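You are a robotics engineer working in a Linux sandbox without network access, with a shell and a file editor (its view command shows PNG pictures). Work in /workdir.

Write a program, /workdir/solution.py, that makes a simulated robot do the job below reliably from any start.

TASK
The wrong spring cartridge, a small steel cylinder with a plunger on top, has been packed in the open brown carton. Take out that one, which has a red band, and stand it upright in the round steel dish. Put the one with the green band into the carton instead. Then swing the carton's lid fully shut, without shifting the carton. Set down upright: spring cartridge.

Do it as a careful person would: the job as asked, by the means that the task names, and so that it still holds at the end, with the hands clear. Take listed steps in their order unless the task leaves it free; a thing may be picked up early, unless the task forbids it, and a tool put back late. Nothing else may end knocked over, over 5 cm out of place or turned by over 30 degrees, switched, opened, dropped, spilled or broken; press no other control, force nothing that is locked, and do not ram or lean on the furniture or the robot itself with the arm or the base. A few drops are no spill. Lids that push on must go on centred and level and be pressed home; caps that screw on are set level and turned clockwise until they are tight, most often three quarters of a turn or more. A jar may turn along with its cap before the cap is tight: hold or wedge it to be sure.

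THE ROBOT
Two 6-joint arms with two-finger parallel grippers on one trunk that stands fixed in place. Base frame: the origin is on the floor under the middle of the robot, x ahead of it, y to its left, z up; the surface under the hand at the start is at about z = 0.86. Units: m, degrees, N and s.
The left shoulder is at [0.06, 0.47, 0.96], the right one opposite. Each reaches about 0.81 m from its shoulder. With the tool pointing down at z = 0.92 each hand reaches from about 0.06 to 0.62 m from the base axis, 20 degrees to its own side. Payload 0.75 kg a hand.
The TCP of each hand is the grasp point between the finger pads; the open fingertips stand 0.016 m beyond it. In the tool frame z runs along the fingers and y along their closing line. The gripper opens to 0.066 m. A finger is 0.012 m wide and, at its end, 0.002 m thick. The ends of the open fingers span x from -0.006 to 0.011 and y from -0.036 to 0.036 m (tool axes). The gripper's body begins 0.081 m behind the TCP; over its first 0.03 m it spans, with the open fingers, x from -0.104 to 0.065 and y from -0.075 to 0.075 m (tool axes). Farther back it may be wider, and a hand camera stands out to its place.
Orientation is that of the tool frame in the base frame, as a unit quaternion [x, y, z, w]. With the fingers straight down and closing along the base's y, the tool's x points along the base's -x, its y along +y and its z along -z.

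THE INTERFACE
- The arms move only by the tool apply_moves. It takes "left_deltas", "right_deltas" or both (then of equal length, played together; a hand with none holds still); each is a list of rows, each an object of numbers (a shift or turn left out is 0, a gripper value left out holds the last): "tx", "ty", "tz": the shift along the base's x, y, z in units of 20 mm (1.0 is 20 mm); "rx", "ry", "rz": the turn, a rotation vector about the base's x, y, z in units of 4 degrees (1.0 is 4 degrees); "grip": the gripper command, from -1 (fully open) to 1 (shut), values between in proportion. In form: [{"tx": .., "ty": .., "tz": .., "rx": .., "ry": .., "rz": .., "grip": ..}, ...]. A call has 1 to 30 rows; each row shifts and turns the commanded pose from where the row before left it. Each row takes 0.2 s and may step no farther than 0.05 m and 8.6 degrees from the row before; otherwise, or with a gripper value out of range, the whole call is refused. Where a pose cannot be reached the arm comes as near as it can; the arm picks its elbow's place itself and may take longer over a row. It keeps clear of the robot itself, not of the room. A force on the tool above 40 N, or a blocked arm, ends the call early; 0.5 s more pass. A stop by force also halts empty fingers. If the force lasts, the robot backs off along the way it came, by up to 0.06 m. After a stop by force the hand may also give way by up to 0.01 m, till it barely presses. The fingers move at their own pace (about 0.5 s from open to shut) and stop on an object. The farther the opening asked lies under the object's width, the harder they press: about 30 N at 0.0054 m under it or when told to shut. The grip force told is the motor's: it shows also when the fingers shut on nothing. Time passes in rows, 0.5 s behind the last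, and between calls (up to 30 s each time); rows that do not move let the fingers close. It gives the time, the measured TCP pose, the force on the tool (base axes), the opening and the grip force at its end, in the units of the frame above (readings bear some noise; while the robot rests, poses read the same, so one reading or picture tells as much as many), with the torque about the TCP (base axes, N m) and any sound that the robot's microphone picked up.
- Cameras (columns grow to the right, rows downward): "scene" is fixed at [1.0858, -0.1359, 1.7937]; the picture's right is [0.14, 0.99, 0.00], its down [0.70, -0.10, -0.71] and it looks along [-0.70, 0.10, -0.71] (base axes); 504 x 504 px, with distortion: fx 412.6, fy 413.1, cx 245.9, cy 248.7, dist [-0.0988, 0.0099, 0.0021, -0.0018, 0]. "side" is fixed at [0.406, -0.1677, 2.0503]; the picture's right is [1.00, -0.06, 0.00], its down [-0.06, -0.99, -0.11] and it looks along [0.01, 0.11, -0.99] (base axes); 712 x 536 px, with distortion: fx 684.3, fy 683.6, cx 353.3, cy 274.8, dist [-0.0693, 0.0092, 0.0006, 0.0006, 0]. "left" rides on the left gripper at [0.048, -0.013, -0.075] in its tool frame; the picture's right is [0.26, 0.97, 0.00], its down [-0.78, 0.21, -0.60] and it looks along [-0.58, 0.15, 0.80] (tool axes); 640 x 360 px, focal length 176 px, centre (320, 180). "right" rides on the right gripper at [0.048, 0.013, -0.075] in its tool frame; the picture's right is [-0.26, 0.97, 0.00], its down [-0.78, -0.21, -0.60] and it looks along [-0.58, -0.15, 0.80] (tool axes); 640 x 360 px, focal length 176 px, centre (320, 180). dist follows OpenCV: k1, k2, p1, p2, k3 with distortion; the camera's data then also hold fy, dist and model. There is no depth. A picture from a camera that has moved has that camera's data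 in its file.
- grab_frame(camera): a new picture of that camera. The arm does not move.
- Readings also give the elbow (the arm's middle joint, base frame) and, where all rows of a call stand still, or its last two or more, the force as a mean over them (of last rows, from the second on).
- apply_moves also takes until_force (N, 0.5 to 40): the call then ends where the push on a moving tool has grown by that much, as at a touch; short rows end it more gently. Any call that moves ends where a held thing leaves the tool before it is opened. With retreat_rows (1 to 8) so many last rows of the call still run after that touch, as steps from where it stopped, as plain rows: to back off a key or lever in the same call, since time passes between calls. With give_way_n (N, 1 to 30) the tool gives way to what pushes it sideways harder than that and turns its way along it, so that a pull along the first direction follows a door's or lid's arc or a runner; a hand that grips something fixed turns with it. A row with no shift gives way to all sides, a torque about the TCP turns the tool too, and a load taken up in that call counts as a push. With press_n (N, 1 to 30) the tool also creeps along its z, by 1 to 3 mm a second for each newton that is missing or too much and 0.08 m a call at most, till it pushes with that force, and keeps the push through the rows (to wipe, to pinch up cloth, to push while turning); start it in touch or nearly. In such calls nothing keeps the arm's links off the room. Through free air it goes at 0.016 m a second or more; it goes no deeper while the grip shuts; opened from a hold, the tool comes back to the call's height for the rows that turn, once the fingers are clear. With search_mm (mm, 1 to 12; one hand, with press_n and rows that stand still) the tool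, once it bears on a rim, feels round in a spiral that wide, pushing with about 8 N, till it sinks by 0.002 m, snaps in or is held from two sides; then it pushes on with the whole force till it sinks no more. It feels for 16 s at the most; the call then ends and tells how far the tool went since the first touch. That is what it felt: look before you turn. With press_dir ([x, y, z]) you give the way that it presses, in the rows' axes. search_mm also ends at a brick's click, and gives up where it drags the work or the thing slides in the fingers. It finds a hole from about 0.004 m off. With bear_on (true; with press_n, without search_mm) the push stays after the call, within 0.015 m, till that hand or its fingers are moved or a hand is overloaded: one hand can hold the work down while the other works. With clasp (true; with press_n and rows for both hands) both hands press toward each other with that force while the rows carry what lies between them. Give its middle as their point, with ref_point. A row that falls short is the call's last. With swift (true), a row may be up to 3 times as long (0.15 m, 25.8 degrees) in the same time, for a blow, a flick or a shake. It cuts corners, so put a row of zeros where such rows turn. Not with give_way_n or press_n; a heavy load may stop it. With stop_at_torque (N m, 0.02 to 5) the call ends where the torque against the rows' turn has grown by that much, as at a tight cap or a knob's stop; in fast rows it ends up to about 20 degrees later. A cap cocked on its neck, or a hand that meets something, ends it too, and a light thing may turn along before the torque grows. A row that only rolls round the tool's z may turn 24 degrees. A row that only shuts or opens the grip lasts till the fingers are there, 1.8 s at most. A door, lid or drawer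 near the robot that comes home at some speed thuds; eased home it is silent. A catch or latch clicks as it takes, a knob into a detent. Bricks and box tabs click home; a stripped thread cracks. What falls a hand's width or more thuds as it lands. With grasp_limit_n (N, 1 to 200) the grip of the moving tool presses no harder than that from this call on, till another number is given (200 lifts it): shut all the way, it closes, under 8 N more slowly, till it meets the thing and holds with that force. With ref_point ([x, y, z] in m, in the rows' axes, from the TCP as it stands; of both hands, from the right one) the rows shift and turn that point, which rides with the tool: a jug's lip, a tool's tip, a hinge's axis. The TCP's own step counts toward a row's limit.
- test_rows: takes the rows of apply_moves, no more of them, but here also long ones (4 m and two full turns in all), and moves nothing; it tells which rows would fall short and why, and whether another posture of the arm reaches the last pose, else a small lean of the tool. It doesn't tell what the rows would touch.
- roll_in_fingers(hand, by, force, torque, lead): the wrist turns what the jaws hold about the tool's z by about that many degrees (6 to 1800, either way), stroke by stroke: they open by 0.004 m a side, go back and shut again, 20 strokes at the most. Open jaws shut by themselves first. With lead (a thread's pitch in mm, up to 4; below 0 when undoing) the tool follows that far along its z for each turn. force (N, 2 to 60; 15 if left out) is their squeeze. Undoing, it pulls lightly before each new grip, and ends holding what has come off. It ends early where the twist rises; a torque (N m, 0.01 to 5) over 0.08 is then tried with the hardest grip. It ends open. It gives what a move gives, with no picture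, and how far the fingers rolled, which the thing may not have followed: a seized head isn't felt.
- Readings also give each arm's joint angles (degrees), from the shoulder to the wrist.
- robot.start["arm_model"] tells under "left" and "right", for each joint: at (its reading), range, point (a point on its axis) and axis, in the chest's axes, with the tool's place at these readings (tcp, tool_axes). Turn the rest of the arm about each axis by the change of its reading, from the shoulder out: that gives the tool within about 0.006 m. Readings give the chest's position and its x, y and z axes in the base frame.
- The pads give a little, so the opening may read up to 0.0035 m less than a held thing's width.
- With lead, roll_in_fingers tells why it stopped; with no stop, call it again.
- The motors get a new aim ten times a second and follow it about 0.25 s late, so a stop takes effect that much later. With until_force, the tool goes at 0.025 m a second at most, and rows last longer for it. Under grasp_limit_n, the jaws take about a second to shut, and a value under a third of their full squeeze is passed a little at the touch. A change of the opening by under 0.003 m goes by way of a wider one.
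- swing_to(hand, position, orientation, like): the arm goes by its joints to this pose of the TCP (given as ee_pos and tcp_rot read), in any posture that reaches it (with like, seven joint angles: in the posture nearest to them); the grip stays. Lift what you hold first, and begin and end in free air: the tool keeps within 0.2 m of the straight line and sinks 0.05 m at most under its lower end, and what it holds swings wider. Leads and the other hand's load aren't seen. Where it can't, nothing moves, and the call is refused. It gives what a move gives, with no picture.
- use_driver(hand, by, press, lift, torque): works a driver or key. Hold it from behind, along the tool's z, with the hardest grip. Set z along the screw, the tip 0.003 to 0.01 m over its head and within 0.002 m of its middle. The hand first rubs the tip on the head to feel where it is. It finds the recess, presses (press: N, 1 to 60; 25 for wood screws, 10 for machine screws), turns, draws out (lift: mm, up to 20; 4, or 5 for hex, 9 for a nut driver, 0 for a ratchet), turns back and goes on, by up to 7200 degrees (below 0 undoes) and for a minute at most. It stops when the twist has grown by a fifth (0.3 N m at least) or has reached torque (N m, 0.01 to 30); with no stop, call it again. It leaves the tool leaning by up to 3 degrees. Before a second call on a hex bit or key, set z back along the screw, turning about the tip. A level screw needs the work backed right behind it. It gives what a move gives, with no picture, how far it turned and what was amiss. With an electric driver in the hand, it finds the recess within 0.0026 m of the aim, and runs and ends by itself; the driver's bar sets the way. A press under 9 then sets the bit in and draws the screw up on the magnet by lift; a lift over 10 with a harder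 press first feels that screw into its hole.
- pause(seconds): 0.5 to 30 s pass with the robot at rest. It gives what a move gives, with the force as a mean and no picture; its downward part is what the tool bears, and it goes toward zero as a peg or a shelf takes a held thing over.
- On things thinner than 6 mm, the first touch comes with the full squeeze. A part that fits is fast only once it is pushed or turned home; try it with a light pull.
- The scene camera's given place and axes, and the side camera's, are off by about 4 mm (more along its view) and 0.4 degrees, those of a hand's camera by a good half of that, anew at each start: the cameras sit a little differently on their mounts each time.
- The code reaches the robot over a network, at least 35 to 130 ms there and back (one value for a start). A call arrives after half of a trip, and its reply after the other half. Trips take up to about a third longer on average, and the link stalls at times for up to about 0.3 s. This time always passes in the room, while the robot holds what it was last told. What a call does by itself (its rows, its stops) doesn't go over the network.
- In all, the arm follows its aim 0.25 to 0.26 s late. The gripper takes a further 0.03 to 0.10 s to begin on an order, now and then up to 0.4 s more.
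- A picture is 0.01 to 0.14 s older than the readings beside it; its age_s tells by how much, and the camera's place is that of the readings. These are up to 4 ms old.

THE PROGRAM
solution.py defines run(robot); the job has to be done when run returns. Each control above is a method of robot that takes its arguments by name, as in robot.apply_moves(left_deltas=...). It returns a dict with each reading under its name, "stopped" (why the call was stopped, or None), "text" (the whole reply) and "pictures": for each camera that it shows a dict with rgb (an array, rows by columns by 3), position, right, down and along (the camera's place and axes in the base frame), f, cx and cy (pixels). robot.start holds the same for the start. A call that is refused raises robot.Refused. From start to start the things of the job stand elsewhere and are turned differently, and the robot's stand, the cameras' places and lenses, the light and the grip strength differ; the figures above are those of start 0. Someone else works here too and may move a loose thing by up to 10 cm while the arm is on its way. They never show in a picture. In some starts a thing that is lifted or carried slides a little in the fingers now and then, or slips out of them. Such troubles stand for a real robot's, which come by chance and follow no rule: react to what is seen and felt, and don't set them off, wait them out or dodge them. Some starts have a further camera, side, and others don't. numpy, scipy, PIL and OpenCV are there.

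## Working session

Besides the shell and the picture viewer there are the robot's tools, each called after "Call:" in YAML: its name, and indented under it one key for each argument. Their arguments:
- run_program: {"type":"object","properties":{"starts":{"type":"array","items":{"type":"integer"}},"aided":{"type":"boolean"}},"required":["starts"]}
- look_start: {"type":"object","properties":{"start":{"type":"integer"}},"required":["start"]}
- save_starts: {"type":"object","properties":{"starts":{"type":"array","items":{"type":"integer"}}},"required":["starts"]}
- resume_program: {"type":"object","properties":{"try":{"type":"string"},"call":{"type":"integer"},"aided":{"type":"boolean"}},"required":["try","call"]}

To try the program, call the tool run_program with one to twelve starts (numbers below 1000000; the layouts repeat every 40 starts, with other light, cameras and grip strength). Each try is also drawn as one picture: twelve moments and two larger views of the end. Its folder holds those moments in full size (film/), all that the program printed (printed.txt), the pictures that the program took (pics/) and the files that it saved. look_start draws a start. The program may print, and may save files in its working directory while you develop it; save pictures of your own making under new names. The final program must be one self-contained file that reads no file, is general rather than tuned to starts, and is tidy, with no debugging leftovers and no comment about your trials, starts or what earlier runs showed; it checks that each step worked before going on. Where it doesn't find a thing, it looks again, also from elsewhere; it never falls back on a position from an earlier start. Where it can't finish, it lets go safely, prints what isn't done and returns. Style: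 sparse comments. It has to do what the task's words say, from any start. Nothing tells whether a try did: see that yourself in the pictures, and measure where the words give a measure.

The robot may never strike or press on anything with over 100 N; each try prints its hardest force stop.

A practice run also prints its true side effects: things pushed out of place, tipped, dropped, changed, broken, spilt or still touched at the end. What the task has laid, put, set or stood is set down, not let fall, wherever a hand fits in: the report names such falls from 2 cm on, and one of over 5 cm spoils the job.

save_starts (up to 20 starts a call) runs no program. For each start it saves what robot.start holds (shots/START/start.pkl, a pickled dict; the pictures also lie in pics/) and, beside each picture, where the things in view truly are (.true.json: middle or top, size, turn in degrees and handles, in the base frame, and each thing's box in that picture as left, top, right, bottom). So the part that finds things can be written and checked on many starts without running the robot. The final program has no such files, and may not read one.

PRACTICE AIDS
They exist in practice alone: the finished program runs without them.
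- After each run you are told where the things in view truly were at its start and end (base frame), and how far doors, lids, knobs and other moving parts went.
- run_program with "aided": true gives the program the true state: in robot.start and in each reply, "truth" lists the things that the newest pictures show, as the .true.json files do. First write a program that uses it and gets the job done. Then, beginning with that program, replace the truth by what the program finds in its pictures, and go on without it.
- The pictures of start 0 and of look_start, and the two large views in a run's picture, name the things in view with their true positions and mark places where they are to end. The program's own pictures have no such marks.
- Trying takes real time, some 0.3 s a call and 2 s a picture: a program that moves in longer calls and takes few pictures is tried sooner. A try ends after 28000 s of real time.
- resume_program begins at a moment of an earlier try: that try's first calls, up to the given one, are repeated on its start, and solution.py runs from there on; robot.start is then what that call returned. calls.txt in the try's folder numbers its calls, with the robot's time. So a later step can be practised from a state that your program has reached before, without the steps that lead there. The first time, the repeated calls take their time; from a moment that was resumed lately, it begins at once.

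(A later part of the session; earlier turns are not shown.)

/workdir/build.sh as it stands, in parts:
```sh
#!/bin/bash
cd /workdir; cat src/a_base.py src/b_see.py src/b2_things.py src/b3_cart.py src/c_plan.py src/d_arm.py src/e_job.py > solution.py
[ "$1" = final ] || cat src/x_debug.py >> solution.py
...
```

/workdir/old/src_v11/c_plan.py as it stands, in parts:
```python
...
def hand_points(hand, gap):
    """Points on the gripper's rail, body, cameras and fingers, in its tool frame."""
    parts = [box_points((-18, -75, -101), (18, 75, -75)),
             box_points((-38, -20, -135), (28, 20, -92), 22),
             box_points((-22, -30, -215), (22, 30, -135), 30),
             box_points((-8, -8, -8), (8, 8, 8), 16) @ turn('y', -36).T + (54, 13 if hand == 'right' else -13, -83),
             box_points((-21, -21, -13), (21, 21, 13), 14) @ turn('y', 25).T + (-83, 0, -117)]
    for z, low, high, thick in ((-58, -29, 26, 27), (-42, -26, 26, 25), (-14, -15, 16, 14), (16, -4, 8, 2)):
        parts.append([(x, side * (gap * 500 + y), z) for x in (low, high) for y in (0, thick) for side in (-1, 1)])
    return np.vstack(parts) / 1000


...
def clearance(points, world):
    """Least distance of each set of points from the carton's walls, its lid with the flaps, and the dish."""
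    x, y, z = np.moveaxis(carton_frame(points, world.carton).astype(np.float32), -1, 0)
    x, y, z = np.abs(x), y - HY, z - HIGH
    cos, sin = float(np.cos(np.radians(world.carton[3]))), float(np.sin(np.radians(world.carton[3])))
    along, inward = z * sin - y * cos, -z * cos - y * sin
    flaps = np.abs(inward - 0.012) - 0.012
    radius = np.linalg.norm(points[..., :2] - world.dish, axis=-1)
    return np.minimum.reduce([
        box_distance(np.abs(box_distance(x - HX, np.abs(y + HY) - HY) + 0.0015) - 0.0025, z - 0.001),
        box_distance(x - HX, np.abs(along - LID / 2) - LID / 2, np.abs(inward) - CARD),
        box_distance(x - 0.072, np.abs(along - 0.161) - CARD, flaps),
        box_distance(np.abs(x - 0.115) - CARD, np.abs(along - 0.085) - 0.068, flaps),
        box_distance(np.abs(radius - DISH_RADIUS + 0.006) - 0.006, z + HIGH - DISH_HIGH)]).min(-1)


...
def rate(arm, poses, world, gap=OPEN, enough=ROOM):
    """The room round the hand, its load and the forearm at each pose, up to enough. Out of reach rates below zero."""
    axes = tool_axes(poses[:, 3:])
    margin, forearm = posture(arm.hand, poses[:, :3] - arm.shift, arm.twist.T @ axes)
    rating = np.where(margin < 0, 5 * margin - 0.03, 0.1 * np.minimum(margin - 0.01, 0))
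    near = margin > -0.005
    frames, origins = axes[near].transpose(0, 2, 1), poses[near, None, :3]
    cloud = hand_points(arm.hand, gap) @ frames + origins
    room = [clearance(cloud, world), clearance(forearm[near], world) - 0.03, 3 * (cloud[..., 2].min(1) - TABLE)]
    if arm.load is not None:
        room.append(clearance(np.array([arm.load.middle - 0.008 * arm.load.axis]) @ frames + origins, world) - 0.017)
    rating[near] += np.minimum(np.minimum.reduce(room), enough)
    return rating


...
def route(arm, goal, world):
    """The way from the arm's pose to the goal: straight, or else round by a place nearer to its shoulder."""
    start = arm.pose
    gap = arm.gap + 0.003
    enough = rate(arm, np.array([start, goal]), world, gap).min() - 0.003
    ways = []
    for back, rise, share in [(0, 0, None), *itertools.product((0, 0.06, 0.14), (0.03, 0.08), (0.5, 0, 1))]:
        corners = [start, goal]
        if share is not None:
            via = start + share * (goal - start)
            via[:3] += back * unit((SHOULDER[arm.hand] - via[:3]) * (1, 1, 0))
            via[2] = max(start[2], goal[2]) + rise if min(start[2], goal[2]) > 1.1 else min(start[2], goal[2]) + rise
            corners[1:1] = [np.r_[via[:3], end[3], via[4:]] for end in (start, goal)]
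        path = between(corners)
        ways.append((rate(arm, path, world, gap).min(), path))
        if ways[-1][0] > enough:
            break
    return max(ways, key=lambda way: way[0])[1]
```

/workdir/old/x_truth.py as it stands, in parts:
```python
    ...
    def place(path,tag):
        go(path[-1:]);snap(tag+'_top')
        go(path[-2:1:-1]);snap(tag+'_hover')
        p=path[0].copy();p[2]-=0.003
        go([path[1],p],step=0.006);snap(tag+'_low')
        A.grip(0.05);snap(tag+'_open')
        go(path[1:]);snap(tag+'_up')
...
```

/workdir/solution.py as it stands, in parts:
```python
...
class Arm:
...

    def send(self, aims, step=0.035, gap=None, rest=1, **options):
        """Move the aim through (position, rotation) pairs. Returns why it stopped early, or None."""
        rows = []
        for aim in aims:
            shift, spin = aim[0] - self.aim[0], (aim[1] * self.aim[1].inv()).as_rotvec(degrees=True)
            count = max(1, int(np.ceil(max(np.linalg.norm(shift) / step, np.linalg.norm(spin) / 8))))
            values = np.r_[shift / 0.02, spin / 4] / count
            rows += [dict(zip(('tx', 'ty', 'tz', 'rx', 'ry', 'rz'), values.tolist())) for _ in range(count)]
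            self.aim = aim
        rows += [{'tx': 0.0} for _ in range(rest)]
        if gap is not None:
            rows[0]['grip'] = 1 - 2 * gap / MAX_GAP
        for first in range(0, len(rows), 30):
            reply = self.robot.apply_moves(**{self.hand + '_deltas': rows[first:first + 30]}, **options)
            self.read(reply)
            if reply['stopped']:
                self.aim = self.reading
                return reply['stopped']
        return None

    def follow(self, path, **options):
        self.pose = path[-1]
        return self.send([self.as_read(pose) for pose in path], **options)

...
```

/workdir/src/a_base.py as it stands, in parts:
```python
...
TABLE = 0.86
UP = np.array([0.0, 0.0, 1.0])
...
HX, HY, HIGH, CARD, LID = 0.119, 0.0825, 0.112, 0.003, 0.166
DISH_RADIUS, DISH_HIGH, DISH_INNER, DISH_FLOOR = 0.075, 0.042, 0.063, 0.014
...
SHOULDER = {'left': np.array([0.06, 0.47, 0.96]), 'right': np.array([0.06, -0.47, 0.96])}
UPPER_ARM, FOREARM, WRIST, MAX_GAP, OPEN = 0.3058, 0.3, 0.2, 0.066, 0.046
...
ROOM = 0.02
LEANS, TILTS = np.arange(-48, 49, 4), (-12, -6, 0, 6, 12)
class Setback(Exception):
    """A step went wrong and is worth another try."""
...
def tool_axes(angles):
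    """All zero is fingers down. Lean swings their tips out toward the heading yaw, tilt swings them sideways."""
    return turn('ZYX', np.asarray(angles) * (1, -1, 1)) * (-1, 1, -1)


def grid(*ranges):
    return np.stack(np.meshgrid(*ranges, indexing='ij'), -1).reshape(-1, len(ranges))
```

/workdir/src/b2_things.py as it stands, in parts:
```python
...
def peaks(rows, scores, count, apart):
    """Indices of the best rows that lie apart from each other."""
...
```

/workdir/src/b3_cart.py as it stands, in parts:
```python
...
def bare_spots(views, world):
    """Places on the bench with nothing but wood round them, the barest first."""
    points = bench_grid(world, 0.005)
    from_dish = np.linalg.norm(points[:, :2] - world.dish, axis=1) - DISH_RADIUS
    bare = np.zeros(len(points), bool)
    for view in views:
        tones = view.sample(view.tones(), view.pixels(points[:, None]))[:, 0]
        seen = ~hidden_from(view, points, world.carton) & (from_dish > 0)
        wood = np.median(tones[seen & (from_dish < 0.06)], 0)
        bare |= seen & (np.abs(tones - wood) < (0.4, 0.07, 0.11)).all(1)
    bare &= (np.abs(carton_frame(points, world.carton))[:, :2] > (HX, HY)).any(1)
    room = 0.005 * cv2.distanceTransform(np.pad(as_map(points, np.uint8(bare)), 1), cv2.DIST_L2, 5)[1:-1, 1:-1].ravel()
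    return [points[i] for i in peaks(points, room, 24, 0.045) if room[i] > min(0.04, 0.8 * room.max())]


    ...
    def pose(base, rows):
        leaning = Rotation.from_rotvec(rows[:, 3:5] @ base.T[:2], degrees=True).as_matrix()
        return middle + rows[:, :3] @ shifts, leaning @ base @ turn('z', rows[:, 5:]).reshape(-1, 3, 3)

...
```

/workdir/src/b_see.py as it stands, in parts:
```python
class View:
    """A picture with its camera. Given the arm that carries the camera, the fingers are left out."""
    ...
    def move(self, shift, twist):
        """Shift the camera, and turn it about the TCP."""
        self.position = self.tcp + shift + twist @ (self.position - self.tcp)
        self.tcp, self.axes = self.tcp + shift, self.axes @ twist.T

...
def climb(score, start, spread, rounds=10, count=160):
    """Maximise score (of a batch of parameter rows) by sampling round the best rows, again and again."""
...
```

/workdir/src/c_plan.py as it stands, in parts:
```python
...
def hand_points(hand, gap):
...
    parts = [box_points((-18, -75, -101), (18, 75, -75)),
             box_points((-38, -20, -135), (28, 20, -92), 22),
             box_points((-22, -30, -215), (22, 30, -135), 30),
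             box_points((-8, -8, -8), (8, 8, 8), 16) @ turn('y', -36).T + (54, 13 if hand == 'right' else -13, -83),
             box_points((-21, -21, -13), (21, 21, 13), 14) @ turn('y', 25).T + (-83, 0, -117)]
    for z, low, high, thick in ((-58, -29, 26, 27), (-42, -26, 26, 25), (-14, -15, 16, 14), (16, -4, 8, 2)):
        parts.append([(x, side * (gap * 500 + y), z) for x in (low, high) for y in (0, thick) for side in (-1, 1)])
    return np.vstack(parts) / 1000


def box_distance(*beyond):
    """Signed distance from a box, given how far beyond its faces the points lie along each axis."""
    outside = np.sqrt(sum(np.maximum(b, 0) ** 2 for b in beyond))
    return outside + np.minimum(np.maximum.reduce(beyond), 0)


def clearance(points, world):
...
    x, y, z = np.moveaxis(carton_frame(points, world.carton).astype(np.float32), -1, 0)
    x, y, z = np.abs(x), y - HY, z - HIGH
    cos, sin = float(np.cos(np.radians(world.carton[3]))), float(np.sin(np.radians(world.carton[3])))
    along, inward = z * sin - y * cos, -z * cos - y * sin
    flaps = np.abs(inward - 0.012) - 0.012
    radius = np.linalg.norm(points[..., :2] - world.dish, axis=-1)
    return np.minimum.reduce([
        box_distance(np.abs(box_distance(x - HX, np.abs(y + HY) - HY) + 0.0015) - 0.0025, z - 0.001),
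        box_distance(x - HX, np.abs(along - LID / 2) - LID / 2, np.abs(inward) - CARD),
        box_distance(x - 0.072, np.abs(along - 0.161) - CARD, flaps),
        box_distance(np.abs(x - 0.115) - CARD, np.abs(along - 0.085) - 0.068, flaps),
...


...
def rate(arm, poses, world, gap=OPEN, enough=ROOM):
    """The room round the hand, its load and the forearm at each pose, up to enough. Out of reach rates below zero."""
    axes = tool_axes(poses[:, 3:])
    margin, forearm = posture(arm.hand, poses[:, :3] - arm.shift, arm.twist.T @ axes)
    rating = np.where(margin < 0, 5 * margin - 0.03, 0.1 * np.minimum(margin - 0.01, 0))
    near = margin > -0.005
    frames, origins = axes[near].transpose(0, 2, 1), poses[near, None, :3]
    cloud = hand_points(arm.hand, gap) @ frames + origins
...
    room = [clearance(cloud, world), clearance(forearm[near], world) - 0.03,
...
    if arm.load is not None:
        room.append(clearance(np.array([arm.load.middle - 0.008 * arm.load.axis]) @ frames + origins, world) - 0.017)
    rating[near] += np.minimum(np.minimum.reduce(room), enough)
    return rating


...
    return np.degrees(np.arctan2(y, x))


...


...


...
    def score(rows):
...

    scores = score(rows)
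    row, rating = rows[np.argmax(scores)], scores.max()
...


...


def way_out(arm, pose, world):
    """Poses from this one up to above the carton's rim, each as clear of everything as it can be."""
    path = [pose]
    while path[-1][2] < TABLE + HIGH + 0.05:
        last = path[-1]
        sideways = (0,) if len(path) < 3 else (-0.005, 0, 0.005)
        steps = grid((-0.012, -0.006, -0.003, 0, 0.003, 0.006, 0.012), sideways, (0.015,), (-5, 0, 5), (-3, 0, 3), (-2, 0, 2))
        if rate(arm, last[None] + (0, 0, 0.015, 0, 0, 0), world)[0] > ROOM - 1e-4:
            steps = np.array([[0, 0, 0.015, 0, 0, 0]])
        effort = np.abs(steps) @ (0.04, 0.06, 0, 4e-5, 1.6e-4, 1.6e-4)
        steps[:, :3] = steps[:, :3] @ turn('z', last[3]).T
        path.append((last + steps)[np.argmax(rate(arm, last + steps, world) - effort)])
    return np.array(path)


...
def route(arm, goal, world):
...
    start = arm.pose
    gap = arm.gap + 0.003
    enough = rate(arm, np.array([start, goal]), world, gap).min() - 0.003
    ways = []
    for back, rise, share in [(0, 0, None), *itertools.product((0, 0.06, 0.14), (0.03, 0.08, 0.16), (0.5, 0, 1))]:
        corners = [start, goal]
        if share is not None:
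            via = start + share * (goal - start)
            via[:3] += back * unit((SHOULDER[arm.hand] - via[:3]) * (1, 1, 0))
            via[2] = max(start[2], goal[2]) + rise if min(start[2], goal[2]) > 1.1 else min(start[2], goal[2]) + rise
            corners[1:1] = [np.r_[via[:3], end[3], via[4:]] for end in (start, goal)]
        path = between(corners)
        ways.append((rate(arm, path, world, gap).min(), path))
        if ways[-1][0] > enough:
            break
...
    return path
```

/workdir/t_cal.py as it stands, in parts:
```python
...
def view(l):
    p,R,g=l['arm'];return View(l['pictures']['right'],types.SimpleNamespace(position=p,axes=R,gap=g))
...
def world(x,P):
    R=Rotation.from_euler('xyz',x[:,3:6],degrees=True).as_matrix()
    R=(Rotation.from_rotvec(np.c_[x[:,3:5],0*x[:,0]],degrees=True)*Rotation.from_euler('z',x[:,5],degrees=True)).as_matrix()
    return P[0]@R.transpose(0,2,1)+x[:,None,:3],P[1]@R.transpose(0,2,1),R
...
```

View /workdir/v/a.png

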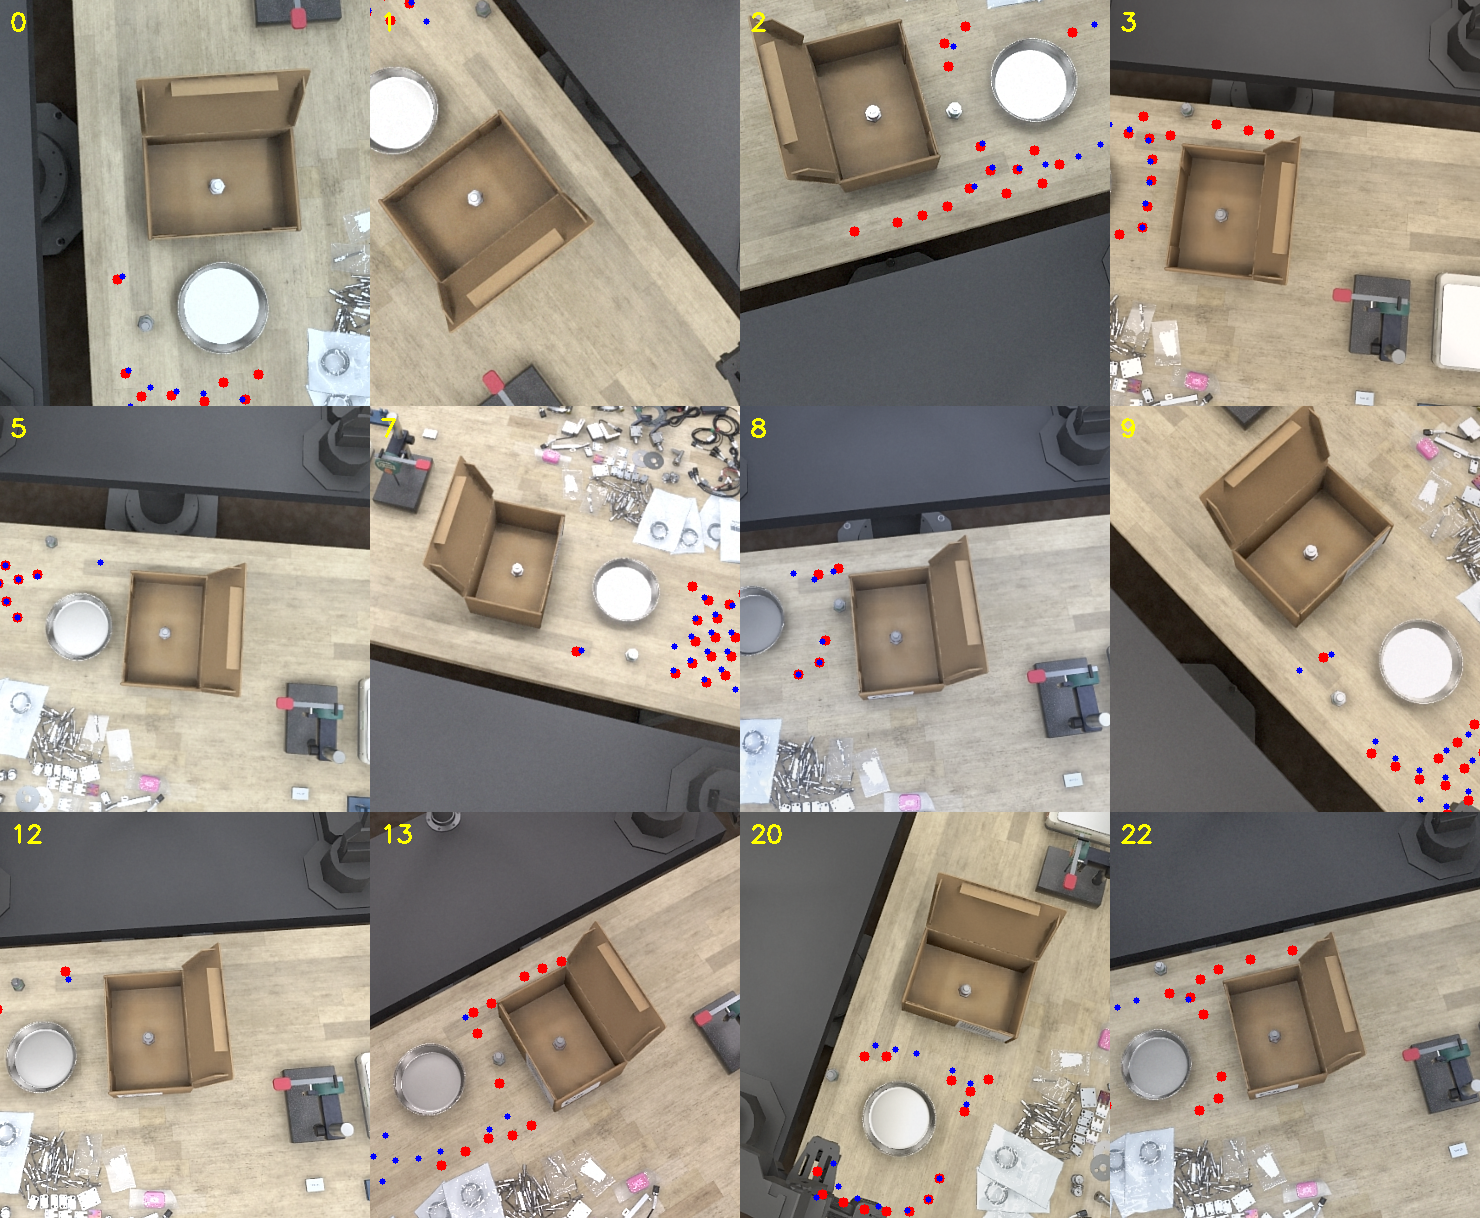

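```bash
cd /workdir && python - <<'E'
def sub(f,a,b,n=1):
    s=open(f).read();assert a in s,(f,a);open(f,'w').write(s.replace(a,b) if n==0 else s.replace(a,b,n))
sub('src/b3_cart.py','peaks(points, room, 16, 0.045)','peaks(points, room, 24, 0.045)')
f='src/c_plan.py'
sub(f,'''    """Points on the gripper's rail, body, cameras and fingers, in its tool frame."""''','''    """Points on the gripper's rail, body, cameras and fingers, in its tool frame. The last eight are its tips."""''')
sub(f,'''    """Least distance of each set of points from the carton's walls, its lid with the flaps, and the dish."""''','''    """Least distance of each set of points from the carton's walls and lid, the dish and the idle cartridge."""''')
sub(f,'''        box_distance(np.abs(radius - DISH_RADIUS + 0.006) - 0.006, z + HIGH - DISH_HIGH)]).min(-1)''','''        box_distance(np.abs(radius - DISH_RADIUS + 0.006) - 0.006, z + HIGH - DISH_HIGH),
        *(np.linalg.norm(points - middle, axis=-1) - 0.024 for middle in world.bystanders())]).min(-1)''')
sub(f,'''    room = [clearance(cloud, world), clearance(forearm[near], world) - 0.03, 3 * (cloud[..., 2].min(1) - TABLE)]
''','''    height = cloud[..., 2] - TABLE - DISH_FLOOR * (np.linalg.norm(cloud[..., :2] - world.dish, axis=-1) < DISH_INNER)
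    room = [clearance(cloud, world), clearance(forearm[near], world) - 0.03,
            height[:, :-8].min(1) + 0.005, 5 * height[:, -8:].min(1)]
''')
s=open(f).read()
a,b=s.index('def roomiest'),s.index('def way_out')
s=s[:a]+'''def trials(arm, spots, leans=LEANS, tilts=(0,)):
    """Poses at these spots, at all yaws that the wrist allows."""
    bearings = [np.degrees(np.arctan2(*(spot - SHOULDER[arm.hand])[1::-1])) for spot in spots]
    return np.vstack([grid(*spot[:, None], bearing + np.arange(-160, 161, 10), leans, tilts)
                      for spot, bearing in zip(spots, bearings)])


def anchored(rows, anchor):
    """The hand's poses that bring the anchor (a point in its tool frame) to each row's place."""
    return np.c_[rows[:, :3] - tool_axes(rows[:, 3:]) @ anchor, rows[:, 3:]]


def roomiest(arm, world, rows, anchor, cost, spread=None):
    """The rating and the pose of the hand that is best at these trial poses of the anchor, or within spread of them."""
    def score(rows):
        scores = -cost(rows) - 1e-5 * np.abs(rows[:, 3] - arm.pose[3])
        worth = scores >= scores.max() - ROOM
        scores[worth] += rate(arm, anchored(rows[worth], anchor), world)
        return np.where(worth, scores, -np.inf)

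    scores = score(rows)
    row, rating = rows[np.argmax(scores)], scores.max()
    if spread is not None:
        row, rating = climb(score, row, spread, 6, 80)
    return rating, anchored(row[None], anchor)[0]


def stance(axis):
    """The lean at which a cartridge stands upright that is held with this axis (tool frame)."""
    return np.degrees(np.arctan2(-axis[..., 0], -axis[..., 2]))


'''+s[b:]
s=s.replace('''    """The way from the arm's pose to the goal: straight, or else round by a place nearer to its shoulder."""''','''    """A clear way from the arm's pose to the goal: straight, or else round by a place nearer to its shoulder."""''')
s=s.replace('''            break
    return max(ways, key=lambda way: way[0])[1]
''','''            break
    room, path = max(ways, key=first)
    if room < min(enough, 0.01):
        raise Setback('there is no clear way')
    return path
''').replace("(0, 0.06, 0.14), (0.03, 0.08), (0.5, 0, 1))","(0, 0.06, 0.14), (0.03, 0.08, 0.16), (0.5, 0, 1))")
open(f,'w').write(s)
E
cat > src/d_arm.py <<'E'
class Arm:
    """One arm. Its soft joints trail the aim, and the hand lies off its readings by a shift and a twist."""

    def __init__(self, robot, hand):
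        self.robot, self.hand = robot, hand
        self.shift, self.twist = np.zeros(3), np.eye(3)
        self.load = None
        self.read(robot.start)
        self.rebase()
        self.home = self.pose

    def read(self, reply):
        self.reading = np.array(reply[self.hand + '_ee_pos']), Rotation.from_quat(reply[self.hand + '_tcp_rot'])
        self.gap = reply[self.hand + '_finger_gap']

    def rebase(self):
        """Take the pose and the aim from where the hand is."""
        yaw, lean, tilt = Rotation.from_matrix(self.axes * (-1, 1, -1)).as_euler('ZYX', degrees=True)
        ahead = bearing(self.hand, self.position)
        self.aim, self.pose = self.reading, np.r_[self.position, ahead + (yaw - ahead + 180) % 360 - 180, -lean, tilt]

    @property
    def position(self):
        return self.reading[0] + self.shift

    @property
    def axes(self):
        return self.twist @ self.reading[1].as_matrix()

    def as_read(self, pose):
        return pose[:3] - self.shift, Rotation.from_matrix(self.twist.T @ tool_axes(pose[3:]))

    def send(self, aims, step=0.035, gap=None, rest=1):
        """Move the aim through (position, rotation) pairs."""
        rows = []
        for aim in aims:
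            shift, spin = aim[0] - self.aim[0], (aim[1] * self.aim[1].inv()).as_rotvec(degrees=True)
            count = max(1, int(np.ceil(max(np.linalg.norm(shift) / step, np.linalg.norm(spin) / 8))))
            values = np.r_[shift / 0.02, spin / 4] / count
            rows += [dict(zip(('tx', 'ty', 'tz', 'rx', 'ry', 'rz'), values.tolist())) for _ in range(count)]
            self.aim = aim
        rows += [{'tx': 0.0} for _ in range(rest)]
        if gap is not None:
            rows[0]['grip'] = 1 - 2 * gap / MAX_GAP
        for sent in range(0, len(rows), 30):
            reply = self.robot.apply_moves(**{self.hand + '_deltas': rows[sent:sent + 30]})
            self.read(reply)
            if reply['stopped']:
                self.rebase()
            if self.load is not None and self.gap < 0.005:
                if not reply['stopped']:
                    self.regain(rows[sent + 30:])
                self.load = None
                raise Setback('the cartridge slipped out of the fingers')
            if reply['stopped']:
                raise Setback(reply['stopped'])

    def follow(self, path, **options):
        self.pose = path[-1]
        self.send([self.as_read(pose) for pose in path], **options)

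    def reach(self, pose, within=0.003, tries=4):
        """Move the aim by what is missing, till the hand is at the pose. Returns how far off it ends."""
        self.pose = pose
        position, rotation = self.as_read(pose)
        for tried in itertools.count():
            shift, spin = position - self.reading[0], rotation * self.reading[1].inv()
            off = max(np.linalg.norm(shift), 0.06 * spin.magnitude())
            if off < within or tried == tries:
                return off
            lead = np.clip(self.aim[0] + shift - position, -0.015, (0.015, 0.015, 0.03))
            lead_spin = np.clip((spin * self.aim[1] * rotation.inv()).as_rotvec(), -0.1, 0.1)
            self.send([(position + lead, Rotation.from_rotvec(lead_spin) * rotation)], step=0.012)

    def touch_down(self, height, doubt, stalls):
        """Sink in short steps till the hand stalls within doubt of this height, or is that far below it."""
        stalled = 0
        for _ in range(16):
            above = self.position[2] - height
            if above < -doubt or stalled == stalls:
                return
            step = np.clip(above - doubt, 0.0025, 0.008)
            self.send([(self.aim[0] - step * UP, self.aim[1])], step=0.004)
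            stalled = stalled + 1 if above < doubt and height + above - self.position[2] < 0.001 else 0

    def grip(self, gap):
        self.send([], gap=gap, rest=3)

    def look(self):
        return View(self.robot.grab_frame(camera=self.hand)['pictures'][self.hand], self)

    def correct(self, view, shift, twist):
        """Take up the height and the twist that a picture showed; the rest of the shift is the landmark's."""
        view.move(shift * UP, twist)
        self.shift, self.twist = self.shift + shift * UP, twist @ self.twist


E
python - <<'E'
def sub(f,a,b,n=1):
    s=open(f).read();assert a in s,(f,a);open(f,'w').write(s.replace(a,b) if n==0 else s.replace(a,b,n))
f='/workdir/src/d_arm.py'
s=open(f).read()
a,b=s.index('    def send('),s.index('    def follow(')
s=s[:a]+'''    def send(self, aims, step=0.035, gap=None, rest=1):
        """Move the aim through (position, rotation) pairs."""
        rows = []
        for aim in aims:
            shift, spin = aim[0] - self.aim[0], (aim[1] * self.aim[1].inv()).as_rotvec(degrees=True)
            count = max(1, int(np.ceil(max(np.linalg.norm(shift) / step, np.linalg.norm(spin) / 8))))
            values = np.r_[shift / 0.02, spin / 4] / count
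            rows += [dict(zip(('tx', 'ty', 'tz', 'rx', 'ry', 'rz'), values.tolist())) for _ in range(count)]
            self.aim = aim
        rows += [{'tx': 0.0} for _ in range(rest)]
        if gap is not None:
            rows[0]['grip'] = 1 - 2 * gap / MAX_GAP
        trouble = None
        while rows and not trouble:
            reply = self.robot.apply_moves(**{self.hand + '_deltas': rows[:30]})
            self.read(reply)
            rows, trouble = rows[30:], reply['stopped']
        if trouble:
            self.rebase()
        if self.load is not None and self.gap < 0.005:
            self.load, trouble = None, 'the cartridge slipped out of the fingers'
        if trouble:
            raise Setback(trouble)

'''+s[b:]
open(f,'w').write(s)
f='/workdir/src/c_plan.py'
sub(f,'''def trials(arm, spots, leans=LEANS, tilts=(0,)):
    """Poses at these spots, at all yaws that the wrist allows."""
    bearings = [np.degrees(np.arctan2(*(spot - SHOULDER[arm.hand])[1::-1])) for spot in spots]
    return np.vstack([grid(*spot[:, None], bearing + np.arange(-160, 161, 10), leans, tilts)
                      for spot, bearing in zip(spots, bearings)])
''','''def bearing(hand, point):
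    x, y, _ = point - SHOULDER[hand]
    return np.degrees(np.arctan2(y, x))


def trials(arm, spots, leans=LEANS, tilts=(0,)):
    """Poses at these spots, at all yaws that the wrist allows."""
    yaws = np.arange(-160, 161, 10)
    return np.vstack([grid(*spot[:, None], bearing(arm.hand, spot) + yaws, leans, tilts) for spot in spots])
''')
E
```

```text
(no output)
```

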